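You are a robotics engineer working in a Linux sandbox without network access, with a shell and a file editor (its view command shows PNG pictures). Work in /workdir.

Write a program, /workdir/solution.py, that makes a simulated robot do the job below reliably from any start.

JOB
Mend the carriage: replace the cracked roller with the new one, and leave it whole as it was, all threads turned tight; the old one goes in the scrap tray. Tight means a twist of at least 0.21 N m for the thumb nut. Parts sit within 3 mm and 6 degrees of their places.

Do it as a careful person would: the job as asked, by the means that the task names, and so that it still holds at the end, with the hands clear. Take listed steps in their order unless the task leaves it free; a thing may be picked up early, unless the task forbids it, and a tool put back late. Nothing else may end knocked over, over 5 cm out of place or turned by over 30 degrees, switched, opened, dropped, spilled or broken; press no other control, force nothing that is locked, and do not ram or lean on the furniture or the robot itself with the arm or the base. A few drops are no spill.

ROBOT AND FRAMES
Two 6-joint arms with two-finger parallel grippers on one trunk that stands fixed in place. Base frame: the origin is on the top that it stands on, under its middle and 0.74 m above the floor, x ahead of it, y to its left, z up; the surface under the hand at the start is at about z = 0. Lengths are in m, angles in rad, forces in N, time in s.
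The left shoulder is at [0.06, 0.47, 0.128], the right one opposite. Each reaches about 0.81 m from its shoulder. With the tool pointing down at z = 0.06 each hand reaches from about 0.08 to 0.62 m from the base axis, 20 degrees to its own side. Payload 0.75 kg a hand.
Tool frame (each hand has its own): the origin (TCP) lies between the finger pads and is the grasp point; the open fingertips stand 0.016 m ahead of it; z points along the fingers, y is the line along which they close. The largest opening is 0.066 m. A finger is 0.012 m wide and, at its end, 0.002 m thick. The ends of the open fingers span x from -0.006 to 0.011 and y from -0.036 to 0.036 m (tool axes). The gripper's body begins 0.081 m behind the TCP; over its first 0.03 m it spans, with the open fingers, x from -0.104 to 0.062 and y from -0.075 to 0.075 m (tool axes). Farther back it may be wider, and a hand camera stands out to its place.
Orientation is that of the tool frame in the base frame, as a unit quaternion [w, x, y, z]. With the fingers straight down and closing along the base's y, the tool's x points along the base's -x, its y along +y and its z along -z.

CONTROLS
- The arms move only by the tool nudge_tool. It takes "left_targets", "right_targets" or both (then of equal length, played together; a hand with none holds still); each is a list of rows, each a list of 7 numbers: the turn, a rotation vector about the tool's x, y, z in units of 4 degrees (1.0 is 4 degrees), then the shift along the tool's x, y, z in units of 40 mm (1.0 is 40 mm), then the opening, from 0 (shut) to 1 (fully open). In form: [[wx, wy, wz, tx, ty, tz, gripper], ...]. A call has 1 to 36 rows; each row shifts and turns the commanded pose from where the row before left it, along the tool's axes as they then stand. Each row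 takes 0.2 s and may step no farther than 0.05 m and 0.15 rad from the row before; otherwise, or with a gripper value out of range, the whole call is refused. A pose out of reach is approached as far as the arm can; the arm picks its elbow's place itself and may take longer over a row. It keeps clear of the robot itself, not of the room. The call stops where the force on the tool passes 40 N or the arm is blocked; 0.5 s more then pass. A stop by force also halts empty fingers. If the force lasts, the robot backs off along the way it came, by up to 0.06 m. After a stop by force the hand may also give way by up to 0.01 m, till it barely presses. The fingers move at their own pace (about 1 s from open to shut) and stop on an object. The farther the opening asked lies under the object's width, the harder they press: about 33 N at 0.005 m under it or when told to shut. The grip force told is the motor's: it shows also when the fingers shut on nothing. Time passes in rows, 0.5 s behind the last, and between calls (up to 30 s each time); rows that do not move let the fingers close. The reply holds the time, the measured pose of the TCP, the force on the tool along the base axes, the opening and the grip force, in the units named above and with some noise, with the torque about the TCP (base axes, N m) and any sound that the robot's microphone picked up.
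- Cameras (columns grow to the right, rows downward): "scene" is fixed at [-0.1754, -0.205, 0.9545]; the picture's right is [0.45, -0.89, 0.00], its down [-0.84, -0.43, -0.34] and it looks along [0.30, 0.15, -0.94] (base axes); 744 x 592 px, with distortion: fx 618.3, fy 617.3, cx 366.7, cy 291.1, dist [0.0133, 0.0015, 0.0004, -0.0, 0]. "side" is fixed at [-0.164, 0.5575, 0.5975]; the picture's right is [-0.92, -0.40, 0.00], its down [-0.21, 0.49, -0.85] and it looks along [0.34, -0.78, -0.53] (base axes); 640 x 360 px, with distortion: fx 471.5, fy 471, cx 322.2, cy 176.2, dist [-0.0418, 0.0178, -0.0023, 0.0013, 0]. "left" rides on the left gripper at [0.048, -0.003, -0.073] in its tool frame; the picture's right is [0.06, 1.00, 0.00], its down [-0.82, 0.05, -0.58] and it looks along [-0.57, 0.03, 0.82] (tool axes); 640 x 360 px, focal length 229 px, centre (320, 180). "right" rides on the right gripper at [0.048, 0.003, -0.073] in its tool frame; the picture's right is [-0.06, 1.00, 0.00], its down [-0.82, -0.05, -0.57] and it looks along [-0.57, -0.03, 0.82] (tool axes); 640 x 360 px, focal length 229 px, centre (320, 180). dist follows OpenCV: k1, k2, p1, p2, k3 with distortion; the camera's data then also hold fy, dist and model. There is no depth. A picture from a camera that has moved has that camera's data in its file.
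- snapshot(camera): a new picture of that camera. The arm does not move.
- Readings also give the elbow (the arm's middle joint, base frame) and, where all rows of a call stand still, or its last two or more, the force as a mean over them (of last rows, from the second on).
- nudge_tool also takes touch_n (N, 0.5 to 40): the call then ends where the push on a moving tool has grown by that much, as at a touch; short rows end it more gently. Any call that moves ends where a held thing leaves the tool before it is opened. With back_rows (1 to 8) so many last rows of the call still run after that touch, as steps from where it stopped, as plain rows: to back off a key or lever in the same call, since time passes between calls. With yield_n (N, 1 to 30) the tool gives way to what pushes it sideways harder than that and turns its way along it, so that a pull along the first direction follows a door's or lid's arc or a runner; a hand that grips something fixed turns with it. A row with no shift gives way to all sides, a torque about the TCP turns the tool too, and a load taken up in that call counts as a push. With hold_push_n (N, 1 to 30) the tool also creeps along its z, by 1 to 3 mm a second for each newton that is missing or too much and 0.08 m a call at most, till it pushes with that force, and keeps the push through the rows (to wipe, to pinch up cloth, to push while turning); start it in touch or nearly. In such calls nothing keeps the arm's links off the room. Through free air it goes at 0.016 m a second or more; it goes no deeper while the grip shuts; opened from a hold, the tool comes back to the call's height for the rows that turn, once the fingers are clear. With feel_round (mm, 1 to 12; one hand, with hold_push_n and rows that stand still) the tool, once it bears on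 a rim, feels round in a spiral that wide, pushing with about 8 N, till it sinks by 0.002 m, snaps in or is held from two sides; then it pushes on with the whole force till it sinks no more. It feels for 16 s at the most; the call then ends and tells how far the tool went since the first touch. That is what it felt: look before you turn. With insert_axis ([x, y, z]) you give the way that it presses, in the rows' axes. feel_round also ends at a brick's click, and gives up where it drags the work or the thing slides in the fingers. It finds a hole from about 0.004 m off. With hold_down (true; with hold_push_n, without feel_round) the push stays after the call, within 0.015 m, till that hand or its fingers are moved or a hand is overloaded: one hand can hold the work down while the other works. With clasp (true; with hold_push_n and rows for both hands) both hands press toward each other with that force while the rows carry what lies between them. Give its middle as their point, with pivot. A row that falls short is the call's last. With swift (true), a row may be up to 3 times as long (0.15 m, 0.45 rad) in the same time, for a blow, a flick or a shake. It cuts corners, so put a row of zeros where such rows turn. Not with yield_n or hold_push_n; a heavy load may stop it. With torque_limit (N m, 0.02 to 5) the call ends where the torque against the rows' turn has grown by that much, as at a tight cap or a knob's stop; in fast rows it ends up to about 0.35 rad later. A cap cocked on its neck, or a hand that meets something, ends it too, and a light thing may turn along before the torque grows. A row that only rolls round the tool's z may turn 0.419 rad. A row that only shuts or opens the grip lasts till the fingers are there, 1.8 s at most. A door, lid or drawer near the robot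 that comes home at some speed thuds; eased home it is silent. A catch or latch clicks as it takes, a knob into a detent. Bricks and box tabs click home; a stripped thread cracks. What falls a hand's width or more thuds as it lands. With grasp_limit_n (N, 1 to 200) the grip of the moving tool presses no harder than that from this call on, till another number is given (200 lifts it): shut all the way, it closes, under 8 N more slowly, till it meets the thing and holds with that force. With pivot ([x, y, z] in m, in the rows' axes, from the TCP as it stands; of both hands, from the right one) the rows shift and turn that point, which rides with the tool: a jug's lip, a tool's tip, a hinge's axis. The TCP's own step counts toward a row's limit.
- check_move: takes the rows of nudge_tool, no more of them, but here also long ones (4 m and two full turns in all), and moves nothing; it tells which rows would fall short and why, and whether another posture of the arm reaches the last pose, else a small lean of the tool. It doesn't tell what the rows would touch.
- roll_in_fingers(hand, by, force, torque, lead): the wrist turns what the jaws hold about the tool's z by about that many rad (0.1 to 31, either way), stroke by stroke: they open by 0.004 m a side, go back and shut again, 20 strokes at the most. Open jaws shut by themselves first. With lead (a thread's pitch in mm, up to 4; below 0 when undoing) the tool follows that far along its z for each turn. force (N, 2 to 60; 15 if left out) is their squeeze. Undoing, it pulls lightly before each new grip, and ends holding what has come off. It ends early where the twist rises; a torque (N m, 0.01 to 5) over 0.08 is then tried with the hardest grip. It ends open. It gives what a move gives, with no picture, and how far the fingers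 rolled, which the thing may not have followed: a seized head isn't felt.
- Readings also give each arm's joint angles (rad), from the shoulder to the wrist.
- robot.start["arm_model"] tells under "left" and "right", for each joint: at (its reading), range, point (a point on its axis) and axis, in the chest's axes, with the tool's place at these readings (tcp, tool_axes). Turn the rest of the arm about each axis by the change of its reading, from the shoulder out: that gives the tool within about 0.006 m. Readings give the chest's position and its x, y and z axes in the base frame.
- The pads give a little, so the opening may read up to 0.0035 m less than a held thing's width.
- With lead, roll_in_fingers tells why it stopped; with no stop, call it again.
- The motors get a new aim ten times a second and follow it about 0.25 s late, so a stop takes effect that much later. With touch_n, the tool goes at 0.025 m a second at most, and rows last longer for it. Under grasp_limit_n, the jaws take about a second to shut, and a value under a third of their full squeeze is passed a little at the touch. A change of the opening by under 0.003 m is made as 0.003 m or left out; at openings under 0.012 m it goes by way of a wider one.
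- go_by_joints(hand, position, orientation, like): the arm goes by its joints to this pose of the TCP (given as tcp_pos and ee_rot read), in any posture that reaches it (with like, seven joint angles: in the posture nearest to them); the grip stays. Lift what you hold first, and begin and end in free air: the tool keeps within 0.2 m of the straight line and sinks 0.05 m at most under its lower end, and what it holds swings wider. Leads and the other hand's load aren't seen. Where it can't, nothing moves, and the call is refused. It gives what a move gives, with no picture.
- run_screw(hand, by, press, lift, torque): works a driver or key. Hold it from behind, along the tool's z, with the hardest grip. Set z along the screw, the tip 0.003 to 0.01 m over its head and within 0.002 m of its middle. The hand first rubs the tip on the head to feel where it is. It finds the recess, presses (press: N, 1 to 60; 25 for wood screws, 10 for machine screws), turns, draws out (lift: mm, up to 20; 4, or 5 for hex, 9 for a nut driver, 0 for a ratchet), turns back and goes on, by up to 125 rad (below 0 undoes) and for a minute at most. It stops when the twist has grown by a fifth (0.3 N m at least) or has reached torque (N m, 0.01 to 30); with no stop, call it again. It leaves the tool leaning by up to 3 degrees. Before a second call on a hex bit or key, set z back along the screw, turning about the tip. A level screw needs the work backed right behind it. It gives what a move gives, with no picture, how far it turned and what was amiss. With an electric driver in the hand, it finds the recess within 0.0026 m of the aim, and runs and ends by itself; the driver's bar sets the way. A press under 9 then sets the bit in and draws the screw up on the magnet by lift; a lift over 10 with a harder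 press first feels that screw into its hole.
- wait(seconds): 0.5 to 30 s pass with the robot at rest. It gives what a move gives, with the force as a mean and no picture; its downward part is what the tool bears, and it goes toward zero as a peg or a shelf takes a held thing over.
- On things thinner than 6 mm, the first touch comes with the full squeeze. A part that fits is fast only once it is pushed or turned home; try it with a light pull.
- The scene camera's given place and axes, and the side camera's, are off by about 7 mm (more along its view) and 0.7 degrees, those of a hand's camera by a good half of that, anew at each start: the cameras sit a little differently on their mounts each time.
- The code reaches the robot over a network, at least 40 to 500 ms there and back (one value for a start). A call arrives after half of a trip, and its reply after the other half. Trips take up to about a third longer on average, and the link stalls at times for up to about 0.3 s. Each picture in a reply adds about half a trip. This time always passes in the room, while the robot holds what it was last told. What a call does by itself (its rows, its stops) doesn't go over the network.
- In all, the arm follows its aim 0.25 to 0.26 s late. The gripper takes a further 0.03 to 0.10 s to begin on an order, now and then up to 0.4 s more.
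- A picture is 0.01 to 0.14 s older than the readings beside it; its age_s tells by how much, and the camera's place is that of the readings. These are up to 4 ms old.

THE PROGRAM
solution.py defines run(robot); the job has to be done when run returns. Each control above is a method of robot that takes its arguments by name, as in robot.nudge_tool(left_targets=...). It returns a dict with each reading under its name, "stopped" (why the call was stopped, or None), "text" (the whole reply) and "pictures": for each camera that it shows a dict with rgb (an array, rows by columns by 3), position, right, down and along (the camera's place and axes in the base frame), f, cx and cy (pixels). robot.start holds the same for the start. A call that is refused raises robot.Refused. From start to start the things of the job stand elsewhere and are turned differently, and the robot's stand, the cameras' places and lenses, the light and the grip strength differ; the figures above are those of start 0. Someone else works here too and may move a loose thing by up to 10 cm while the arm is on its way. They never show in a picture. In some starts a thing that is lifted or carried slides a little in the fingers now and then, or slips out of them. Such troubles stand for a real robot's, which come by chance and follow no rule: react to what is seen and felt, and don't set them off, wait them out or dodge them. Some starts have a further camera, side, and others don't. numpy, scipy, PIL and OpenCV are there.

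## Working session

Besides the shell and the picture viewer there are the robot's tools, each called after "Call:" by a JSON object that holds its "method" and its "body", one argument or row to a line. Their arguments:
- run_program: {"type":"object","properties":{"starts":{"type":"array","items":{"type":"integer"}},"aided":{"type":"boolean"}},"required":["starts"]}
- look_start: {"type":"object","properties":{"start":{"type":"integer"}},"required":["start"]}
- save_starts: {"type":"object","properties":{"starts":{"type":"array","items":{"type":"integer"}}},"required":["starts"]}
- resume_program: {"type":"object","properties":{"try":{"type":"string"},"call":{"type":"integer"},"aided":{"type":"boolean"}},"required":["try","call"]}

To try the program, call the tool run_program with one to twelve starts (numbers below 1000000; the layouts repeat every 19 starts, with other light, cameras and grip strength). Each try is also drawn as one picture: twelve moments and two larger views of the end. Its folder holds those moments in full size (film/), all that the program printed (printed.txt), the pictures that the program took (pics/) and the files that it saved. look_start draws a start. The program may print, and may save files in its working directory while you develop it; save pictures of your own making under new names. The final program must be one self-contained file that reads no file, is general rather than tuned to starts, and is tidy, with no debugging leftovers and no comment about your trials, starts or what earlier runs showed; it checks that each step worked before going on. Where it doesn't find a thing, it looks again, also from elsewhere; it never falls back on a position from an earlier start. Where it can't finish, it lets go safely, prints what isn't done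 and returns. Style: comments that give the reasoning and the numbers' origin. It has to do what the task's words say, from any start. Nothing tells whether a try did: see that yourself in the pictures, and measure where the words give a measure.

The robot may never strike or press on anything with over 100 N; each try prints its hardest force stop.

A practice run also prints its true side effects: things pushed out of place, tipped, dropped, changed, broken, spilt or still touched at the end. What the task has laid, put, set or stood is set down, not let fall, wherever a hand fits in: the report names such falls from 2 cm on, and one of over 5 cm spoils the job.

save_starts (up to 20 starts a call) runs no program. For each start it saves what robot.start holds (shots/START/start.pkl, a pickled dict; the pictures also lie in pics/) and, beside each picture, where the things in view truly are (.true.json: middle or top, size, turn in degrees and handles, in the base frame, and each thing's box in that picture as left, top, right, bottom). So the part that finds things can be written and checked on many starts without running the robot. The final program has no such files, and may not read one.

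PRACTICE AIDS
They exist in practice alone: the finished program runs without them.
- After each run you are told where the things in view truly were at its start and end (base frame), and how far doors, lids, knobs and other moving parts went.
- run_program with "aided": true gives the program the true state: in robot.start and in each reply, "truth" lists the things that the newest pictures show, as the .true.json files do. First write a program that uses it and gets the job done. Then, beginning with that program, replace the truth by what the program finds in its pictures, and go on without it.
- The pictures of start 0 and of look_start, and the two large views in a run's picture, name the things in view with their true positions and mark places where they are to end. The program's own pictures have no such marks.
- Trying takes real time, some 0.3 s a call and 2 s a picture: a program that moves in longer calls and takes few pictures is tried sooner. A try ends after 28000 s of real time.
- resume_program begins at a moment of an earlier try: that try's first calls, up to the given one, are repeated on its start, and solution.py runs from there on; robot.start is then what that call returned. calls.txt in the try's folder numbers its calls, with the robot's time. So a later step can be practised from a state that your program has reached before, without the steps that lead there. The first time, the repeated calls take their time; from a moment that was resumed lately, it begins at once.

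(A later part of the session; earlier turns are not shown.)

```bash
cd /workdir; cat src/70_job.py; cat dev/devtools.py; cat dev/build.sh
```

```text
# ---------------------------------------------------------------- the job

TIP_OVER_FOOT = 3 * MM  # the fingertips stay this far above what a part lies on
HOVER = 30 * MM         # from the grip up to where the fingertips are clear of any part's top


class Job:
    def __init__(self, robot):
        self.robot, self.bench = robot, Bench(robot)
        self.arms = {1: Arm(robot, "left"), -1: Arm(robot, "right")}

    # ---- getting about

    @staticmethod
    def carriage_yaw(arm):
        """The camera looks along the carriage from the arm's own side, and sees most of the jig."""
        return -arm.sign * np.pi / 2

    @staticmethod
    def rest_pose(arm):
        """In front of its shoulder, out of the other arm's way and of the scene camera's view."""
        return inverse(upright(*arm.state[6:10])) @ pointing_down(0.24, arm.sign * 0.42, 0.22, -arm.sign * 0.6)

    def outside(self, arm, opening=None):
        """Points on the outside of the hand and its load, in the tool's frame."""
        points = hand_points(arm.opening if opening is None else opening)
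        if arm.load:
            points = np.vstack([points, apply(arm.load.pose, arm.load.shape.foot_points())])
        return points

    def room(self, poses, points, things):
        return self.bench.clearance(np.vstack([apply(tool, points) for tool in poses]), things)

    def travel(self, arm, target):
        """Goes up only as far as the things on the way ask, across, and straight down."""
        for other in self.arms.values():
            if other is not arm and not other.resting:
                self.rest(other)
        arm.resting = False
        start, points = arm.tool, self.outside(arm, max(arm.opening, arm.grip))
        tall = [thing for thing in self.bench.standing() if thing.shape in (LEAFLET, MAST)]
        low = self.bench.standing(but=tall)

        def level(tool, height, yaw=None):
            return tool if height is None else pointing_down(*tool[:2, 3], height, yaw_of(tool) if yaw is None else yaw)

        def across(route):
            poses, angles = [route[0]], arm.angles
            for tool in route[1:]:
                poses += arm.line(poses[-1], angles, tool, 10 * MM)
                reached = arm.angles_for(tool)
                angles = angles if reached is None else reached
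            return poses

        height = max(start[2, 3], target[2, 3])
        first, last = level(start, height), level(target, height)
        # Next to the mast or the leaflet there may be no room to turn, so it may turn at either end.
        routes = [[first, last], [first, level(target, height, yaw_of(start)), last],
                  [first, level(start, height, yaw_of(target)), last]]
        route = max(routes, key=lambda r: min(self.room(across(r), points, tall), 20 * MM))
        poses, rise = across(route), 0.0
        while rise < 0.1 and self.room([raised(tool, rise) for tool in poses], points, low) < 8 * MM:
            rise += 4 * MM
        reply = arm.move(*[raised(tool, rise) for tool in route], target)
        if reply["stopped"]:
            raise Trouble(f"the {arm.side} arm was stopped on its way: {reply['stopped']}")

    def rest(self, arm):
        self.travel(arm, self.rest_pose(arm))
        arm.resting = True

    def grip_pose(self, arm, part, place, yaw):
        """The tool's pose that has the part at that place between the middle of its fingertips."""
        tips = DECK.plate + 2 * MM if part.shape is DECK else TIP_OVER_FOOT
        return pointing_down(*place[:2, 3], place[2, 3] + tips + TIP_AHEAD, yaw) @ upright(x=-TIP_MIDDLE / 2)

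    @staticmethod
    def opening_for(part):
        return min(WIDE_OPEN, 2 * part.shape.radius + 14 * MM)

    def best_grip(self, arm, part, place, yaws=None):
        """The grip pose with the most room round the hand, and that room; (None, 0) out of reach."""
        liked = self.carriage_yaw(arm)
        if yaws is None:
            yaws = yaw_of(place) + np.array([0, np.pi]) if part.shape is DECK else liked + np.arange(24) * 15 * DEG
        points, things = hand_points(self.opening_for(part)), self.bench.standing(but=[part])
        grips = [self.grip_pose(arm, part, place, yaw) for yaw in yaws]
        rooms = [min(self.room([tool, raised(tool, HOVER)], points, things), 20 * MM) for tool in grips]
        turns = abs(wrapped(np.array(yaws) - (0 if part.shape is DECK else liked)))
        for index in np.argsort(turns * 2 * MM - rooms):
            if all(arm.angles_for(raised(grips[index], height)) is not None for height in (0, 0.08)):
                return grips[index], rooms[index]
        return None, 0.0

    # ---- the start

    def survey(self):
        for arm in self.arms.values():
            arm.calibrate_mount(Picture(self.robot.start["pictures"][arm.side]))
            # Straight back first: the hands may start right next to the leaflet.
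            back = arm.tool
            back[0, 3] = min(back[0, 3], 0.24)
            arm.move(back, self.rest_pose(arm))
            arm.resting = True
        jig = self.bench.find_jig()
        if jig is None:
            raise Trouble("the carriage was not found")
        self.bench.find_leaflet()
        for thing in (self.bench.tray, self.bench.new_roller):
            thing.pose = self.bench.spot(thing, self.bench.scene, self.bench.scene_camera)
        for arm in self.arms.values():
            arm.state[6:10] = *jig[:2, 3], 0, yaw_of(jig)

    def calibrate(self, arm):
        """Two views of the jig, a quarter turn apart, tell the joints' offsets from the jig's place."""
        for view in (pointing_down(0, arm.sign * 0.05, 0.17, self.carriage_yaw(arm)),
                     pointing_down(-0.02, arm.sign * 0.05, 0.14, 0)):
            self.travel(arm, view)
            picture = arm.snapshot()
            if view[2, 3] > 0.15:
                arm.calibrate_mount(picture)
            if not self.bench.place_camera(arm, picture):
                raise Trouble(f"the {arm.side} hand's camera does not find the jig")
        self.bench.mast.pose = inverse(upright(*arm.state[6:10]))
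        return picture

    def find_cracked_roller(self, arm, picture):
        rims = [moved(roller.pose, circle(13 * MM, ROLLER.height)) for roller in self.bench.rollers]
        orange = []
        for roller, rim in zip(self.bench.rollers, rims):
            pixels = picture.pixels(apply(inverse(arm.camera), rim[:, :3]))
            shown = self.bench.in_view(picture, arm.camera, rim, roller) & picture.covers(pixels)
            orange.append(sample(picture.shows("orange"), pixels)[shown].mean() if shown.sum() > 3 else np.nan)
        self.orange = orange
        if not np.nanmin(orange) < 0.25:
            return None
        return self.bench.rollers[np.nanargmin(orange)]

    # ---- taking and putting

    def reach_for(self, arm, part):
        """Brings the open fingers round a part."""
        bench = self.bench
        if part.seated:
            yaw = 0 if part.shape is DECK else self.carriage_yaw(arm)
            arm.grip = self.opening_for(part)
            self.travel(arm, raised(self.grip_pose(arm, part, part.pose, yaw), HOVER))
            bench.look(arm)
            part.pose = bench.chassis @ upright(*part.seat[:2, 3], part.pose[2, 3])
            grip = self.grip_pose(arm, part, part.pose, yaw)
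        else:
            for _ in range(4):
                grip, _ = self.best_grip(arm, part, part.pose)
                if grip is None:
                    raise Trouble(f"the {part.name} is out of reach")
                arm.grip = WIDE_OPEN
                self.travel(arm, raised(grip, HOVER + 10 * MM))
                before = part.pose
                self.locate(arm, part)
                if np.linalg.norm((part.pose - before)[:2, 3]) < 15 * MM:
                    break
            grip = self.grip_pose(arm, part, part.pose, yaw_of(grip) + wrapped(yaw_of(part.pose) - yaw_of(before), np.pi))
            arm.grip = self.opening_for(part)
        arm.move(raised(grip, 18 * MM))
        arm.settle(raised(grip, 18 * MM), within=1.2 * MM, height_within=2 * MM)
        arm.move(grip, step=6 * MM)
        arm.settle(grip, within=0.8 * MM)

    def locate(self, arm, part):
        picture = self.bench.look(arm)
        place = self.bench.spot(part, picture, arm.camera, part.pose[:2, 3], 0.12)
        if place is None:
            raise Trouble(f"the {part.name} was not found")
        if part.shape is DECK:
            place = place @ upright(yaw=np.pi * round(wrapped(yaw_of(part.pose) - yaw_of(place)) / np.pi))
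        fit = self.bench.measure(arm, picture, part, place, [1e-4, 1e-4, 3 * DEG if part.shape is DECK else 1e-4, 5 * MM, 5 * MM, 1.5 * MM], True)
        part.pose = fit.pose

    def shut_on(self, arm, part):
        arm.set_grip(0.0)
        if abs(arm.opening - 2 * part.shape.radius) > 4 * MM:
            raise Trouble(f"the fingers did not get hold of the {part.name}")

    def take(self, arm, part):
        self.reach_for(arm, part)
        self.shut_on(arm, part)
        picture = self.bench.look(arm)
        in_hand = inverse(arm.tool) @ part.pose
        in_hand[1, 3] = 0
        rise = part.post + 6 * MM - part.pose[2, 3] if part.seated else 15 * MM
        part.pose, part.holder, part.seated, arm.load = in_hand, arm, False, part
        arm.move(raised(arm.tool, rise), step=4 * MM)
        self.check_load(arm)

    def check_load(self, arm, on_top=False):
        part, picture = arm.load, self.bench.look(arm)
        fit = self.bench.measure(arm, picture, part, part.where(), [1 * DEG, 1 * DEG, 1 * DEG if part.shape is DECK else 1e-4, 1 * MM, 1 * MM, 1 * MM], on_top)
        if fit.share > 0.6:
            part.pose = inverse(arm.tool) @ fit.pose

    def let_go(self, arm):
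        part = arm.load
        place = part.where()
        arm.set_grip(self.opening_for(part))
        part.pose, part.holder, arm.load = upright(*place[:3, 3], yaw_of(place)), None, None
        arm.move(raised(arm.tool, HOVER), step=10 * MM)

    def tool_for(self, arm, place, yaw):
        """The tool's pose that stands its load upright at that place, the tool at about that yaw."""
        tool = place @ inverse(arm.load.pose)
        if arm.load.shape is not DECK:
            tool = place @ upright(yaw=yaw - yaw_of(tool)) @ inverse(arm.load.pose)
        return tool

    def set_down(self, arm, place, yaw):
        tool = self.tool_for(arm, place, yaw)
        self.travel(arm, raised(tool, 15 * MM))
        self.check_load(arm, on_top=True)
        tool = self.tool_for(arm, place, yaw)
        arm.move(raised(tool, -4 * MM), step=4 * MM)
        self.let_go(arm)

    def parking_place(self, arm, part):
        """The nearest bare place on the top with room for the hand; the place and the tool's yaw."""
        bench = self.bench
        plan = Plan(bench.scene, bench.scene_camera, (0, 0), 0.45, 0, 5 * MM)
        steps = np.arange(-24, 25) * plan.cell
        footprint = part.shape.beside(grid(steps, steps, [0]).reshape(49, 49, 3)) < 30 * MM
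        bare = plan.mean(plan.shows("top") > 0.3, footprint) > 0.98
        spots = plan.points[::3, ::3][bare[::3, ::3]]
        things, foot = bench.standing(but=[part]), part.shape.foot_points()
        for spot in sorted(spots, key=lambda spot: np.linalg.norm(spot[:2] - (0, arm.sign * 0.11))):
            place = upright(*spot)
            if bench.clearance(foot + spot, things) > 30 * MM:
                grip, room = self.best_grip(arm, part, place)
                if room >= 18 * MM:
                    return place, yaw_of(grip)
        raise Trouble(f"there is no free place for the {part.name}")

    def put_aside(self, arm, part):
        place, yaw = self.parking_place(arm, part)
        self.take(arm, part)
        self.set_down(arm, place, yaw)

    def thread_on(self, arm, part, depth):
        """Slips the part in the hand over its stud or pin, and down till its foot is at `depth`."""
        yaw = 0 if part.shape is DECK else self.carriage_yaw(arm)

        def tool_at(height):
            return self.tool_for(arm, self.bench.chassis @ upright(*part.seat[:2, 3], height), yaw)

        self.travel(arm, tool_at(part.post + 12 * MM))
        for attempt in range(5):
            self.check_load(arm)
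            arm.move(tool_at(part.post + 3 * MM), step=4 * MM)
            arm.settle(tool_at(part.post + 3 * MM), part.pose[:3, 3], yaw_within=0.4 * DEG if part.shape is DECK else 3 * DEG)
            self.check_load(arm)
            arm.settle(tool_at(part.post + 3 * MM), part.pose[:3, 3], yaw_within=0.4 * DEG if part.shape is DECK else 3 * DEG)
            arm.move(tool_at(part.post - 7 * MM), step=2 * MM)
            self.check_load(arm)
            if part.where()[2, 3] < part.post - 1.8 * MM:
                break
            arm.move(tool_at(part.post + 10 * MM), step=4 * MM)
        else:
            raise Trouble(f"the {part.name} does not go on")
        if depth < part.post - 5 * MM:
            arm.move(raised(arm.tool, depth - 4 * MM - part.where()[2, 3]), step=3 * MM)
            self.check_load(arm)

    def put_back(self, arm, part):
        self.take(arm, part)
        self.thread_on(arm, part, part.seat[2, 3])
        self.let_go(arm)
        part.seated = True
        self.bench.look(arm)

    # ---- the nuts

    def stroke_ends(self, arm):
        """How far the hand can turn either way from where it is, as roll readings (anticlockwise last)."""
        tall = [thing for thing in self.bench.standing() if thing.shape in (LEAFLET, MAST)]
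        points, ends = hand_points(arm.opening), []
        for way in (-1, 1):
            turn = 0.0
            while (abs(turn) < 2.4 and abs(arm.angles[ROLL] + arm.sign * turn) < arm.limits[ROLL, 1] - 0.3
                   and self.room([arm.tool @ upright(yaw=-turn)], points, tall) > 15 * MM):
                turn += way * 0.1
            ends.append(arm.sign * arm.angles[ROLL] + turn)
        return ends

    def unscrew(self, arm, nut):
        self.reach_for(arm, nut)
        first, last = self.stroke_ends(arm)
        for _ in range(int(np.ceil(46 / (last - first)))):
            arm.roll(first - arm.sign * arm.angles[ROLL])
            self.shut_on(arm, nut)
            arm.roll(last - first)
            arm.set_grip(self.opening_for(nut))
        nut.pose = raised(nut.pose, 4 * MM)

    def screw_on(self, arm, nut):
        self.take(arm, nut)
        self.thread_on(arm, nut, 61 * MM)
        arm.roll(-2.0)
        arm.set_grip(self.opening_for(nut))
        nut.pose, nut.holder, arm.load, nut.seated = upright(*nut.where()[:3, 3]), None, None, True
        for _ in range(5):
            reply = self.robot.roll_in_fingers(hand=arm.side, by=12, force=15, lead=1.0, torque=0.3)
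            arm.take_reply(reply, lost_aim=True)
            self.bench.look(arm)
            if reply["stopped"]:
                break
        arm.grip = WIDE_OPEN
        arm.move(raised(arm.tool, HOVER), step=10 * MM)

    # ---- the order of the work

    def mend(self):
        bench, left, right = self.bench, self.arms[1], self.arms[-1]
        self.survey()
        for s in (-1, 1):
            arm = self.arms[s]
            picture = self.calibrate(arm)
            if s == -1:
                old = self.find_cracked_roller(arm, picture)
                old.name, old.shape = "cracked roller", OLD_ROLLER
            self.unscrew(arm, bench.nuts[s])
            self.put_aside(arm, bench.nuts[s])
            self.put_aside(arm, bench.buffers[s])
        self.put_aside(left, bench.deck)
        self.take(right, old)
        place = raised(bench.tray.pose, TRAY_FLOOR)
        self.set_down(right, place, yaw_of(self.best_grip(right, old, place)[0]))
        new = bench.new_roller
        new.seat, new.post = old.seat, old.post
        self.put_back(right if self.best_grip(right, new, new.pose)[0] is not None else left, new)
        self.put_back(left, bench.deck)
        for s in (1, -1):
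            self.put_back(self.arms[s], bench.buffers[s])
            self.screw_on(self.arms[s], bench.nuts[s])
        self.rest(right)


# ---- development helpers (not part of the final program)
import pickle, time, os, traceback, sys
np.set_printoptions(suppress=True, precision=2, linewidth=200)
REPLAY = None
SPY = None
class Spy:
    def __init__(self, robot, replay=None, upto=0):
        global SPY; SPY = self
        self._r = robot; self.Refused = getattr(robot, 'Refused', Exception); self.n = 0
        self.old = []
        if replay:
            with open(replay, 'rb') as f:
                try:
                    while len(self.old) <= upto: self.old.append(pickle.load(f))
                except EOFError: pass
        self.start = self.old[0][2] if replay else robot.start
        self.last = self.start; self.truth = self.start.get('truth')
        self.file = open('replies.pkl', 'wb') if robot is not None else None
        self.keep('start', {}, self.start)
    def keep(self, name, kw, r):
        if self.file: pickle.dump((name, kw, r), self.file); self.file.flush()
    @property
    def quiet(self): return self._r is not None and self.n < len(self.old) - 1
    def __getattr__(self, name):
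        def call(**kw):
            self.n += 1
            if self.n < len(self.old):
                n0, kw0, r = self.old[self.n]
                assert n0 == name, f'replay differs at {self.n}: {n0} / {name}'
            elif self._r is None: raise SystemExit('end of replay')
            else: r = getattr(self._r, name)(**kw)
            self.keep(name, kw, r)
            if 'truth' in r: self.truth = r['truth']
            if 't' in r: self.last = r
            extra = {k: v for k, v in r.items() if k not in self.start and k not in ('truth', 'pictures', 'text', 'stopped', 'taken') and 'allow a turn' not in k and 'mean force' not in k}
            if r.get('stopped') or extra:
                say('   !', name, {k: v for k, v in kw.items() if 'targets' not in k}, '->', r.get('stopped'), extra)
            return r
        return call
def say(*a):
    if not SPY.quiet: print(f"[{SPY.n} {SPY.last['t']:.0f}s]", *a)
def mm(v): return np.round(np.asarray(v) * 1000, 1)
def tilt(T): return np.round(np.degrees(T[:2, 2] * np.sign(T[2, 2])), 1)
def show(T): return f"{mm(T[:3,3])} tilt {tilt(T)} yaw {np.degrees(yaw_of(T)):.1f}" if T is not None else 'None'
def draw(picture, fit):
    if SPY.quiet: return
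    if not hasattr(picture, 'canvas'):
        picture.canvas = np.ascontiguousarray(cv2.resize(picture.rgb[..., ::-1], None, fx=2, fy=2, interpolation=cv2.INTER_CUBIC).clip(0, 255).astype(np.uint8))
    if fit is not None and fit.count:
        for u, c in zip(fit.seen, fit.close):
            cv2.circle(picture.canvas, tuple(np.round(u * 2 + .5).astype(int)), 1, (0, 0, 255) if c else (255, 255, 0), -1)
    cv2.imwrite(f'v{SPY.n:03d}.jpg', picture.canvas, [cv2.IMWRITE_JPEG_QUALITY, 85])
def true_of(name, near):
    """True foot pose (jig frame, mm) of the nearest thing of that kind."""
    if not SPY.truth: return ''
    if not hasattr(SPY, 'origin') or callable(SPY.origin):
        found = [t for t in SPY.start.get('truth', []) if t['name'] == 'cup deck']
        SPY.origin = np.r_[found[0]['centre'][:2], 0] if found else np.zeros(3)
    key = [k for k in ('cracked roller', 'roller', 'nut', 'buffer', 'deck', 'tray') if k in name][0]
    half = {'buffer': 0.007, 'tray': 0.013}.get(key, 0.008)
    c = [(np.array(t['centre']) - SPY.origin - (0, 0, half), t) for t in SPY.truth if key in t['name'] and 'centre' in t]
    if not c: return 'true unseen'
    p, t = min(c, key=lambda v: np.linalg.norm(v[0] - near[:3, 3]))
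    return f"true {mm(p)} tilt {t.get('tilt')} yaw {t['yaw'] + 90}"
def wrap(cls, name, after=None, before=None):
    if not hasattr(cls, name): return
    f = getattr(cls, name)
    def g(self, *a, **k):
        pre = before(self, *a, **k) if before else None
        r = f(self, *a, **k)
        if after: after(self, r, pre, *a, **k)
        return r
    setattr(cls, name, g)
def _placed(self, r, pre, arm, picture):
    d = untwist(inverse(pre) @ arm.tool); f = picture.fit; draw(picture, f)
    say(f"    look {arm.side} {show(arm.tool)} | {'ok' if r else 'no'} {f.count} {f.share:.2f} innov {np.degrees(np.linalg.norm(d[:3])):.2f} {mm(d[3:])} chassis {mm(self.chassis[:2,3])} {np.degrees(yaw_of(self.chassis)):.2f}")
wrap(Bench, 'place_camera', _placed, lambda self, arm, picture: arm.tool)
def _measured(self, f, pre, arm, picture, part, guess, *a, **k):
    draw(picture, f); h = inverse(arm.tool) @ f.pose
    say(f"      {part.name} {show(f.pose)} hand {mm(h[:3,3])} {tilt(h)} moved {mm(f.state[3:6])} n {f.count} {f.share:.2f} {true_of(part.name, f.pose)}")
wrap(Bench, 'measure', _measured)
wrap(Bench, 'spot', lambda self, r, pre, thing, *a, **k: say('    spot', thing.name, show(r), f'{self.score:.2f}', true_of(thing.name, r if r is not None else np.eye(4))))
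wrap(Arm, 'settle', lambda self, r, pre, target, point=(0, 0, 0), **k: say('    settle', r, 'in', SPY.n - pre, 'off', mm(apply(self.tool, point) - apply(target, point)), 'tilt', tilt(self.tool)), lambda *a, **k: SPY.n)
wrap(Arm, 'set_grip', lambda self, r, pre, *a, **k: say(f'    grip {self.opening*1000:.1f} {r[self.side + "_grasp_force"]} N {show(self.tool)} F {self.force}'))
Arm_roll = Arm.roll
wrap(Arm, 'roll', lambda self, r, pre, *a, **k: say(f'    roll {a[0]:.2f} {show(self.tool)} F {self.force} T {self.torque}', true_of('nut', self.tool)))
wrap(Arm, 'move', lambda self, r, pre, *a, **k: say(f'    move {show(self.tool)} off {mm((self.tool - a[-1])[:3,3])} F {self.force}') if k.get('step', 1) < 0.005 else None)
wrap(Arm, 'calibrate_mount', lambda self, r, pre, *a: say('  mount', self.side, r, mm((self.mount @ inverse(STATED_MOUNT[self.side]))[:3, 3])))
for _n in 'take set_down thread_on unscrew screw_on put_back put_aside calibrate rest'.split():
    wrap(Job, _n, None, lambda self, arm, *a, _n=_n, **k: say(_n.upper(), arm.side, *[x.name if isinstance(x, Thing) else show(x) if isinstance(x, np.ndarray) else x for x in a]))
wrap(Job, 'survey', lambda self, r, pre: say('leaflet', show(self.bench.leaflet.pose), 'mast', show(self.bench.mast.pose)))
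wrap(Job, 'find_cracked_roller', lambda self, r, pre, *a: say('orange', np.array(self.orange)))
wrap(Job, 'stroke_ends', lambda self, r, pre, *a: say('  stroke', np.array(r)))
def run(robot):
    spy = Spy(robot, *(REPLAY or ())); t0 = time.time()
    try:
        Job(spy).mend(); result = 'DONE'
    except Exception as e:
        traceback.print_exc(file=sys.stdout); result = 'FAILED ' + repr(e)
    print(('.' * 100 + '\n') * 0 + f"{result} call {spy.n} sim {spy.last['t']} real {time.time() - t0:.0f} cpu {time.process_time():.0f}", os.path.exists('/workdir/src'), os.getcwd())
#!/bin/bash
# usage: build.sh [tail files...]  -> solution.py
cd /workdir; cat $(ls src/[0-8]*.py) "$@" > solution.py; python3 -m py_compile solution.py
```

View /workdir/start0/pics/000_scene.png

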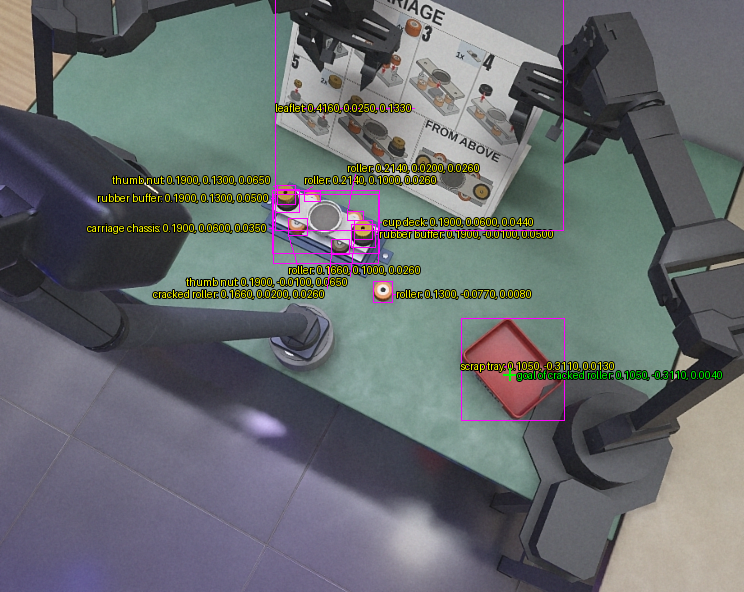

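```bash
cd /workdir; ls runs; ls runs/007_start0 | head -20; cat runs/007_start0/printed.txt | cut -c1-220 | head -150
```

```text
002_start0
003_start0
004_start1
004_start14
004_start3
004_start5
005_start0
006_start0
006_start3
006_start5
007_start0
007_start14
007_start3
007_start7
008_start0
008_start5
calls.txt
film
film.png
measures.pkl
pics
printed.txt
replies.pkl
solution.py
v005.jpg
v007.jpg
v009.jpg
v063.jpg
v071.jpg
v073.jpg
v075.jpg
v080.jpg
v084.jpg
v086.jpg
v088.jpg
v094.jpg
[0 0s]   mount left True [-0.2 -0.2 -3.4]
[1 5s]   mount right True [ 0.7 -1.7 -6.5]
[3 9s]    ! snapshot {'camera': 'scene'} -> None {'taken': ''}
[3 9s]     spot scrap tray [ -86. -371.    0.] tilt [ 0. -0.] yaw -26.0 0.90 true [ -85. -371.    0.] tilt 0 yaw -25.0
[3 9s]     spot new roller [ -61. -135.    0.] tilt [0. 0.] yaw -0.0 1.06 true [ -60. -137.    0.] tilt 0 yaw 66.0
[3 9s] leaflet [132. -28.   0.] tilt [ 0. -0.] yaw -3.0 mast [-197.5  -58.8    0. ] tilt [0. 0.] yaw -0.5
[3 9s] CALIBRATE right
[5 23s]    ! snapshot {'camera': 'right'} -> None {'taken': ''}
[5 23s]   mount right True [ 0.6 -1.7 -6.5]
[5 23s]     look right [  5.6 -52.8 163.7] tilt [2.4 0. ] yaw 92.0 | ok 228 0.90 innov 3.98 [ 3.9 -4.7 -2.8] chassis [-0.2 -0. ] 0.03
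[7 30s]    ! snapshot {'camera': 'right'} -> None {'taken': ''}
[7 30s]     look right [-19.7 -49.4 138.5] tilt [0.3 0.4] yaw -0.1 | ok 179 0.90 innov 0.20 [-0.5 -0.   0. ] chassis [-0.2 -0.1] -0.12
[7 30s] orange [0.01 1.   1.    nan]
[7 30s] UNSCREW right right thumb nut
[9 36s]    ! snapshot {'camera': 'right'} -> None {'taken': ''}
[9 36s]     look right [ -0.7 -69.3 104.9] tilt [-0.1  0.3] yaw 90.0 | ok 165 0.90 innov 0.03 [0.3 0.3 0.1] chassis [-0.1  0. ] 0.01
[12 40s]     settle True in 2 off [ 0.7  0.6 -0.8] tilt [-0.4 -0.6]
[21 53s]     settle False in 8 off [1.  2.  0.5] tilt [-0.  -0.2]
[21 53s]   stroke [-2.17  2.63]
[22 55s]     roll -2.40 [  2.1 -65.2  75. ] tilt [-0.1 -0.2] yaw -46.6 F [1.1 2.7 0.6] T [-0.01 -0.01  0.06] true [  0. -70.  57.] tilt 0 yaw 0.0
[23 57s]     grip 26.2 32.8 N [ -1.8 -67.8  74.3] tilt [0.7 0.6] yaw -47.0 F [-2.  -2.   3.7]
[24 60s]     roll 4.80 [  1.5 -67.9  74.6] tilt [0.1 0.5] yaw -132.9 F [-2.7 -3.9  0.5] T [-0.23 -0.11 -0.07] true [  1. -70.  58.] tilt 0 yaw 270.0
[25 62s]     grip 42.3 0.0 N [  1.8 -67.   74.7] tilt [0.1 0.2] yaw -132.5 F [-0.1 -2.7 -0.1]
[26 65s]     roll -4.80 [  2.9 -66.   74.3] tilt [-0.1 -0.1] yaw -46.6 F [ 0.8  1.4 -0.1] T [-0.02 -0.02  0.  ] true [  0. -70.  58.] tilt 0 yaw -90.0
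[27 67s]     grip 26.2 33.5 N [ -1.5 -67.8  73.9] tilt [0.3 0.6] yaw -47.1 F [-2.3 -0.8  2.7]
[28 70s]     roll 4.80 [  1.6 -68.1  74.1] tilt [0.  0.5] yaw -133.0 F [-2.1 -2.5  0.5] T [-0.21 -0.14 -0.08] true [  1. -70.  58.] tilt 0 yaw 178.0
[29 72s]     grip 42.3 0.0 N [  1.8 -67.1  74.3] tilt [0.  0.1] yaw -132.6 F [ 0.1 -1.6  0. ]
[30 75s]     roll -4.80 [  2.  -67.5  74.5] tilt [0.  0.2] yaw -46.5 F [-0.3 -1.4  0.6] T [ 0.03 -0.02  0.04] true [  0. -70.  58.] tilt 0 yaw 178.0
[31 77s]     grip 26.2 32.9 N [  0.  -69.2  74.4] tilt [0.3 0.9] yaw -46.7 F [-3.9 -5.7  2.8]
[32 80s]     roll 4.80 [  0.3 -69.3  74.6] tilt [0.3 0.7] yaw -132.6 F [-2.7 -4.   4.1] T [-0.28 -0.15 -0.04] true [  1. -70.  59.] tilt 0 yaw 91.0
[33 82s]     grip 42.3 0.0 N [  1.1 -67.6  74.4] tilt [0.1 0.4] yaw -132.4 F [-0.8 -2.5  0.3]
[34 85s]     roll -4.80 [  2.1 -67.1  74.6] tilt [-0.   0.1] yaw -46.1 F [ 0.1 -1.1 -0.5] T [ 0.04 -0.02  0.07] true [  0. -70.  59.] tilt 0 yaw 91.0
[35 87s]     grip 26.2 33.6 N [ -1.6 -67.9  74.3] tilt [0.4 0.6] yaw -46.5 F [-2.4 -0.8  2.2]
[36 90s]     roll 4.80 [  1.4 -68.3  74.6] tilt [0.1 0.4] yaw -132.9 F [-2.8 -1.4  0.9] T [-0.21 -0.2  -0.08] true [  1. -70.  60.] tilt 0 yaw -1.0
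[37 92s]     grip 42.3 0.0 N [  1.5 -67.   74.6] tilt [0.2 0. ] yaw -132.0 F [ 0.  -0.6  0.6]
[38 96s]     roll -4.81 [  2.3 -66.3  74.7] tilt [-0.1  0. ] yaw -47.1 F [0.  2.2 0.3] T [-0.01  0.02  0.03] true [  0. -70.  60.] tilt 0 yaw 0.0
[39 97s]     grip 26.2 32.8 N [ -0.9 -68.6  74.6] tilt [0.5 0.7] yaw -47.3 F [-2.6 -3.4  1. ]
[40 101s]     roll 4.80 [  0.7 -68.8  74.7] tilt [0.2 0.7] yaw -133.3 F [-2.7 -3.3  3.4] T [-0.2  -0.16 -0.04] true [  1. -70.  61.] tilt 0 yaw -90.0
[41 102s]     grip 42.0 0.0 N [  2.  -66.   74.5] tilt [-0.2 -0.1] yaw -132.7 F [-0.5  0.6 -0.1]
[42 106s]     roll -4.79 [  1.1 -67.4  74.5] tilt [0.2 0.3] yaw -46.2 F [-0.8 -3.8 -0.9] T [ 0.04 -0.01  0.04] true [  0. -70.  61.] tilt 0 yaw -89.0
[43 107s]     grip 26.2 33.1 N [ -1.  -68.5  75.1] tilt [0.5 0.7] yaw -46.4 F [-2.5 -5.2  1.3]
[44 111s]     roll 4.80 [  0.7 -68.5  75.2] tilt [0.2 0.7] yaw -132.6 F [-1.  -3.4  3.9] T [-0.24 -0.2  -0.05] true [  1. -70.  61.] tilt 0 yaw 181.0
[45 112s]     grip 42.0 0.1 N [  1.9 -66.1  74.9] tilt [-0.1 -0.1] yaw -132.4 F [-0.6 -1.5 -0.6]
[46 115s]     roll -4.80 [  1.7 -67.   75.4] tilt [0.  0.2] yaw -46.1 F [-1.1 -0.7  0.5] T [ 0.01  0.05 -0.03] true [  0. -70.  61.] tilt 0 yaw 181.0
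[47 117s]     grip 26.0 33.0 N [ -0.9 -68.6  75. ] tilt [0.3 0.8] yaw -46.7 F [-4.  -4.7  1.7]
[48 121s]     roll 4.80 [  0.9 -68.8  75.1] tilt [0.2 0.8] yaw -132.7 F [-2.1 -2.8  3. ] T [-0.28 -0.12 -0.12] true [  1. -70.  62.] tilt 0 yaw 91.0
[49 122s]     grip 42.0 0.1 N [  1.8 -66.5  75.4] tilt [0.  0.1] yaw -132.0 F [0.2 0.7 0.1]
[50 126s]     roll -4.81 [  1.8 -65.4  74.9] tilt [ 0.  -0.3] yaw -46.6 F [0.4 0.4 0.3] T [-0.02  0.02  0.02] true [  1. -70.  62.] tilt 0 yaw 91.0
[51 128s]     grip 26.0 33.3 N [ -1.6 -68.   74.8] tilt [0.4 0.6] yaw -47.0 F [-2.6 -3.6  4.5]
[52 131s]     roll 4.80 [  1.1 -68.3  74.8] tilt [0.  0.5] yaw -132.7 F [-1.3 -2.3  2.8] T [-0.25 -0.21 -0.06] true [  1. -70.  63.] tilt 0 yaw 1.0
[53 133s]     grip 42.0 0.0 N [  1.2 -67.2  74.8] tilt [-0.   0.2] yaw -132.5 F [-0.5 -0.6 -0.6]
[54 136s]     roll -4.80 [  2.2 -67.2  75.2] tilt [0.  0.2] yaw -46.6 F [-1.2 -2.2  0.2] T [ 0.01 -0.02  0.02] true [  0. -70.  63.] tilt 0 yaw 1.0
[55 138s]     grip 26.2 33.3 N [ -0.8 -68.5  75.1] tilt [0.3 0.8] yaw -46.7 F [-2.7 -3.7  4.1]
[56 141s]     roll 4.80 [  0.9 -68.3  75.3] tilt [0.3 0.5] yaw -133.0 F [-2.8 -3.1  0. ] T [-0.07  0.04 -0.03] true [  1. -69.  63.] tilt 2 yaw -89.0
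[57 143s]     grip 42.0 0.0 N [  1.2 -67.   75. ] tilt [0.2 0.1] yaw -132.1 F [ 0.2 -2.   0.1]
[58 146s]     roll -4.81 [  2.6 -66.3  74.6] tilt [ 0.1 -0.2] yaw -46.6 F [0.  2.9 0.6] T [-0.04 -0.01  0.  ] true [  1. -69.  63.] tilt 0 yaw -89.0
[59 148s]     grip 26.2 32.6 N [ -1.1 -67.9  73.8] tilt [0.5 0.3] yaw -47.1 F [-2.4 -1.7  3.6]
[60 152s]     roll 4.80 [  1.7 -68.1  74.3] tilt [0.2 0.3] yaw -133.4 F [-1.7 -2.6  0.2] T [-0.04  0.02 -0.04] true [  1. -69.  63.] tilt 2 yaw 179.0
[61 153s]     grip 42.3 0.0 N [  1.9 -67.8  74.7] tilt [0.1 0.2] yaw -132.9 F [-0.9 -3.7 -0.1]
[61 153s] PUT_ASIDE right right thumb nut
[61 153s] TAKE right right thumb nut
[63 160s]    ! snapshot {'camera': 'right'} -> None {'taken': ''}
[63 160s]     look right [ -1.3 -71.3 110.1] tilt [0.  0.4] yaw 90.6 | ok 164 0.87 innov 0.08 [0.2 0.3 0. ] chassis [0.3 0.4] 0.02
[64 162s]     settle True in 0 off [ 0.3 -0.1 -0.8] tilt [0.1 0.1]
[69 169s]     settle True in 4 off [-0.2 -0.   0.1] tilt [ 0.1 -0.5]
[70 171s]     grip 27.0 33.3 N [  0.  -68.5  80.5] tilt [ 0.2 -0.4] yaw 89.4 F [0.6 1.7 0.9]
[71 171s]    ! snapshot {'camera': 'right'} -> None {'taken': ''}
[71 171s]     look right [  0.6 -68.6  80.6] tilt [ 0.1 -0.4] yaw 89.4 | ok 95 0.86 innov 0.06 [ 0.1 -0.1  0.1] chassis [0.4 0.6] -0.01
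[72 174s]     move [  0.3 -66.8  90.5] tilt [ 0.1 -0.7] yaw 89.4 off [-0.3  1.8  0.9] F [ 0.1 -0.1 -2.6]
[73 174s]    ! snapshot {'camera': 'right'} -> None {'taken': ''}
[73 174s]     look right [  0.7 -66.9  90.6] tilt [ 0.1 -0.8] yaw 89.4 | ok 89 0.82 innov 0.02 [-0.   0.  -0.1] chassis [0.5 0.7] -0.05
[73 174s]       right thumb nut [  0.7 -66.   71.2] tilt [ 0.1 -2.3] yaw 0.0 hand [-0.6 -0.  19.4] [-1.6  0. ] moved [0.  1.8 0.2] n 52 0.81 true [  1. -68.  73.] tilt 0 yaw 179.0
[73 174s] SET_DOWN right [  30. -165.    0.] tilt [0. 0.] yaw -0.0 1.5707963267948963
[75 177s]    ! snapshot {'camera': 'right'} -> None {'taken': ''}
[75 177s]     look right [  29.5 -164.6   34.7] tilt [-0.   1.4] yaw 89.4 | ok 104 0.90 innov 0.08 [1.2 1.3 0.2] chassis [0.8 0.3] 0.08
[75 177s]       right thumb nut [  29.5 -163.9   15. ] tilt [-0.  -1.5] yaw 0.1 hand [-1.2 -0.  19.7] [-2.9  0. ] moved [ 0.   0.5 -0.3] n 50 0.77 true [  30. -165.   17.] tilt 2 yaw 179.0
[76 180s]     move [  30.2 -166.7   18.2] tilt [-0.1  2.7] yaw 89.9 off [ 0.2 -1.5  2.5] F [-0.3 -0.7  4.5]
[77 182s]     grip 42.0 0.0 N [  30.1 -167.    17.3] tilt [-0.2  2.8] yaw 90.1 F [-1.  -0.5  1.2]
[78 184s] PUT_ASIDE right right buffer
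[78 184s] TAKE right right buffer
[80 187s]    ! snapshot {'camera': 'right'} -> None {'taken': ''}
[80 187s]     look right [ -1.  -67.5  89.8] tilt [0.2 0.2] yaw 90.3 | ok 188 0.92 innov 0.08 [-0.2 -0.1  0.1] chassis [0.5 0.5] 0.07
[81 189s]     settle True in 0 off [-0.4 -0.1  1.8] tilt [-0.3 -0.1]
[82 191s]     settle True in 0 off [ 0.1  0.5 -0.2] tilt [ 0.3 -0.3]
[83 193s]     grip 35.2 32.9 N [  0.8 -67.6  61.5] tilt [ 0.3 -0.1] yaw 89.5 F [-0.2  0.2  3.4]
[84 193s]    ! snapshot {'camera': 'right'} -> None {'taken': ''}
[84 193s]     look right [  1.2 -67.6  61.7] tilt [ 0.2 -0.1] yaw 89.5 | ok 94 0.88 innov 0.05 [-0.2  0.1 -0.3] chassis [0.6 0.7] 0.04
[85 197s]     move [ -0.  -68.   86.7] tilt [0.5 0.1] yaw 89.4 off [-1.2 -0.4 -2. ] F [ 0.2  0.9 -2.4]
[86 197s]    ! snapshot {'camera': 'right'} -> None {'taken': ''}
[86 197s]     look right [  0.4 -68.   86.7] tilt [0.5 0.1] yaw 89.4 | ok 132 0.87 innov 0.02 [ 0.  -0.1  0. ] chassis [0.4 0.7] -0.03
[86 197s]       right buffer [  0.4 -69.8  67.6] tilt [ 0.4 -0.2] yaw 0.0 hand [ 1.7 -0.1 19.2] [-0.3 -0. ] moved [ 0.1  0.2 -0.4] n 49 0.78 true [  1. -70.  68.] tilt 1 yaw 0.0
[86 197s] SET_DOWN right [ -30. -195.    0.] tilt [0. 0.] yaw -0.0 1.5707963267948963
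[88 201s]    ! snapshot {'camera': 'right'} -> None {'taken': ''}
[88 201s]     look right [ -28.  -195.    35.5] tilt [-0.5 -0.1] yaw 90.2 | ok 118 0.84 innov 0.14 [ 0.7  0.1 -0.1] chassis [0.1 0. ] -0.08
[88 201s]       right buffer [ -27.8 -196.7   16.3] tilt [-0.4 -0.3] yaw 0.7 hand [ 1.8  0.  19.2] [-0.2  0.1] moved [-0.1 -0.   0. ] n 54 0.86 true [ -28. -196.   16.] tilt 0 yaw 1.0
[89 204s]     move [ -28.9 -193.9   19.2] tilt [-0.4  0.1] yaw 89.4 off [ 1.2 -0.7  4.1] F [ 0.5 -3.7 11.6]
[90 205s]     grip 52.0 0.1 N [ -32.5 -193.6   16.3] tilt [0.1 0.3] yaw 89.4 F [-2.2 -2.2 10. ]
[91 208s] CALIBRATE left
[91 208s] REST right
[94 218s]    ! snapshot {'camera': 'left'} -> None {'taken': ''}
[94 218s]   mount left True [-0.2 -0.2 -3.4]
[94 218s]     look left [ 10.5  53.4 166.8] tilt [-1.4 -3. ] yaw -90.5 | ok 220 0.85 innov 1.75 [ 5.9 10.6  0.4] chassis [0.3 0.2] -0.10
[96 224s]    ! snapshot {'camera': 'left'} -> None {'taken': ''}
[96 224s]     look left [-21.7  49.6 138.6] tilt [-0.2 -0.1] yaw -0.0 | ok 181 0.90 innov 0.16 [-0.8 -0.3 -0. ] chassis [0.2 0.3] -0.03
[96 224s] UNSCREW left left thumb nut
[98 230s]    ! snapshot {'camera': 'left'} -> None {'taken': ''}
[98 230s]     look left [  2.7  69.9 106.6] tilt [0.1 0.2] yaw -89.6 | ok 163 0.88 innov 0.22 [0.1 0.2 0.2] chassis [0.4 0.3] 0.00
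[99 232s]     settle True in 0 off [ 0.4  0.2 -0.1] tilt [0.2 0.1]
[100 234s]     settle True in 0 off [ 0.4 -0.4 -0.7] tilt [-0.3 -0.1]
[100 234s]   stroke [-2.74  2.06]
[101 236s]     roll -2.40 [ 0.4 69.1 73.6] tilt [-0.1 -0.5] yaw 133.1 F [-0.1 -1.6  0.7] T [ 0.05 -0.01  0.01] true [ 0. 70. 57.] tilt 0 yaw 0.0
[102 238s]     grip 26.2 33.0 N [ 0.5 69.4 73.5] tilt [-0.2 -0.6] yaw 132.6 F [ 1.1 -1.9  2. ]
[103 242s]     roll 4.80 [-0.4 69.2 73.9] tilt [-0.2 -0.7] yaw 47.0 F [ 0.3 -1.   2.7] T [ 0.13  0.19 -0.09] true [ 0. 70. 58.] tilt 0 yaw -87.0
[104 243s]     grip 42.3 0.1 N [-0.4 69.3 73.9] tilt [-0.2 -0.7] yaw 47.4 F [-0.1  0.1  0.1]
[105 247s]     roll -4.80 [-0.3 69.6 73.4] tilt [-0.2 -0.7] yaw 133.3 F [-0.3  2.2 -0.3] T [-0.03 -0.05  0.04] true [ 0. 70. 58.] tilt 0 yaw -86.0
[106 248s]     grip 26.2 33.1 N [-0.2 69.7 73.5] tilt [-0.3 -0.9] yaw 132.9 F [0.2 2.2 0.4]
[107 252s]     roll 4.80 [-0.5 69.6 73.8] tilt [-0.3 -0.7] yaw 46.6 F [0.3 0.8 2.3] T [ 0.09  0.09 -0.06] true [ 0. 70. 58.] tilt 0 yaw 184.0
[108 253s]     grip 42.3 0.2 N [-0.4 69.6 73.8] tilt [-0.3 -0.7] yaw 47.3 F [-0.6  0.4 -0.4]
[109 257s]     roll -4.80 [-0.6 69.6 73.7] tilt [-0.1 -0.7] yaw 132.9 F [-0.4  1.1 -0.3] T [-0.01  0.    0.04] true [ 0. 70. 58.] tilt 0 yaw 185.0
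[110 258s]     grip 26.5 32.7 N [-0.5 69.8 73.7] tilt [-0.1 -0.8] yaw 132.7 F [-0.2  0.8  1.1]
[111 262s]     roll 4.80 [-0.4 69.6 73.9] tilt [-0.  -0.7] yaw 47.1 F [ 0.4 -0.1  3.5] T [ 0.02  0.09 -0.06] true [ 0. 70. 59.] tilt 0 yaw 95.0
[112 263s]     grip 41.3 0.0 N [-0.4 69.6 73.8] tilt [-0.1 -0.8] yaw 47.6 F [0.9 0.3 0.3]
[113 267s]     roll -4.80 [-0.4 69.2 73.8] tilt [-0.1 -0.7] yaw 132.7 F [-0.2  0.  -0.5] T [0.01 0.   0.03] true [ 0. 70. 59.] tilt 0 yaw 96.0
[114 268s]     grip 26.7 33.4 N [-0.4 69.4 73.8] tilt [-0.1 -0.7] yaw 132.5 F [ 0.3 -0.3  0.3]
[115 272s]     roll 4.80 [-0.5 69.5 74. ] tilt [-0.1 -0.6] yaw 46.8 F [1.5 0.2 4.1] T [-0.03  0.08 -0.02] true [ 0. 70. 60.] tilt 0 yaw 8.0
[116 273s]     grip 41.5 0.1 N [-0.4 69.6 74. ] tilt [-0.1 -0.5] yaw 47.4 F [-0.1  0.4  0. ]
[117 277s]     roll -4.80 [-0.4 69.2 73.8] tilt [-0.1 -0.5] yaw 133.3 F [ 1.3 -1.4 -0.5] T [-0.03  0.03  0.06] true [ 0. 70. 60.] tilt 0 yaw 8.0
[118 278s]     grip 26.7 33.5 N [-0.3 69.3 73.8] tilt [-0.2 -0.6] yaw 132.7 F [ 0.5 -0.3  2.1]
[119 282s]     roll 4.80 [-0.7 69.4 74.1] tilt [-0.1 -0.6] yaw 47.0 F [0.3 1.9 4.1] T [ 0.04  0.08 -0.05] true [ 0. 70. 61.] tilt 0 yaw -78.0
[120 283s]     grip 41.8 0.0 N [-0.5 69.2 74.1] tilt [-0.1 -0.5] yaw 47.1 F [0.1 1.6 0.7]
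[121 286s]     roll -4.79 [-0.6 69.4 74. ] tilt [-0.2 -0.6] yaw 133.6 F [-0.7  1.9  0.9] T [-0.05 -0.02 -0.01] true [ 0. 70. 61.] tilt 0 yaw -78.0
[122 288s]     grip 26.7 33.0 N [-0.4 69.4 74.1] tilt [-0.1 -0.7] yaw 132.9 F [ 0.3  2.  -0.2]
[123 291s]     roll 4.80 [-0.6 69.4 74.4] tilt [-0.  -0.7] yaw 47.0 F [-0.1  2.1  5. ] T [ 0.05  0.11 -0.1 ] true [ 0. 70. 61.] tilt 0 yaw 195.0
[124 293s]     grip 41.8 0.1 N [-0.4 69.3 74.3] tilt [-0.1 -0.6] yaw 47.6 F [0.4 1.5 0.9]
[125 296s]     roll -4.80 [-0.3 69.  74.1] tilt [-0.1 -0.5] yaw 133.4 F [0.3 0.1 0.8] T [0.01 0.01 0.  ] true [ 0. 70. 61.] tilt 0 yaw 196.0
[126 298s]     grip 26.7 32.6 N [ 0.  69.  74.1] tilt [-0.2 -0.5] yaw 133.0 F [0.4 0.4 3.2]
[127 302s]     roll 4.80 [-1.  69.  74.4] tilt [-0.1 -0.6] yaw 47.0 F [0.1 1.  3.3] T [ 0.19  0.15 -0.08] true [ 0. 70. 62.] tilt 0 yaw 109.0
[128 303s]     grip 41.8 0.1 N [-0.9 69.  74.4] tilt [-0.1 -0.5] yaw 47.5 F [-0.6  0.4  0.8]
[129 307s]     roll -4.80 [-1.  69.5 74.3] tilt [ 0.  -0.7] yaw 133.3 F [0.1 0.7 0.2] T [-0.02 -0.07  0.07] true [ 0. 70. 62.] tilt 0 yaw 110.0
[130 308s]     grip 26.5 32.7 N [-0.8 69.7 74.3] tilt [-0.1 -0.8] yaw 132.8 F [-0.4 -0.2 -0.6]
[131 312s]     roll 4.80 [-0.3 69.5 74.5] tilt [-0.1 -0.6] yaw 47.3 F [-1.3  2.3  4.1] T [-0.04  0.08 -0.04] true [ 0. 69. 63.] tilt 0 yaw 25.0
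[132 314s]     grip 41.5 0.0 N [-0.3 69.5 74.6] tilt [-0.2 -0.7] yaw 47.6 F [0.2 1.  0.8]
[133 317s]     roll -4.80 [-0.1 69.3 74.4] tilt [-0.2 -0.6] yaw 133.1 F [-1.1  0.3  1. ] T [0.03 0.03 0.03] true [ 0. 69. 63.] tilt 0 yaw 25.0
[134 319s]     grip 26.2 33.2 N [-0.1 69.1 74.3] tilt [-0.2 -0.5] yaw 132.8 F [-0.7 -0.2  2.2]
[135 322s]     roll 4.80 [-1.1 68.9 74.6] tilt [-0.  -0.5] yaw 47.1 F [-0.7 -0.2  1.9] T [-0.03  0.01 -0.06] true [ 0. 69. 63.] tilt 1 yaw -61.0
[136 324s]     grip 42.3 0.1 N [-0.8 68.8 74.6] tilt [-0.1 -0.5] yaw 47.3 F [ 0.  -0.6  0.8]
[137 327s]     roll -4.80 [-0.5 69.2 73.4] tilt [-0.2 -0.4] yaw 133.3 F [-0.1 -2.   1.1] T [0.06 0.   0.02] true [ 0. 69. 63.] tilt 0 yaw -60.0
[138 329s]     grip 25.0 33.0 N [-0.5 69.4 73.2] tilt [-0.2 -0.4] yaw 132.8 F [ 0.4 -1.5  0.2]
[139 332s]     roll 4.80 [-0.8 69.5 73.6] tilt [-0.1 -0.5] yaw 47.1 F [-0.4  0.5 -0.2] T [ 0.03  0.05 -0.02] true [ 0. 70. 63.] tilt 1 yaw 212.0
[140 334s]     grip 42.0 0.2 N [-0.7 69.5 73.7] tilt [-0.2 -0.7] yaw 47.3 F [ 0.8  0.8 -0.4]
```

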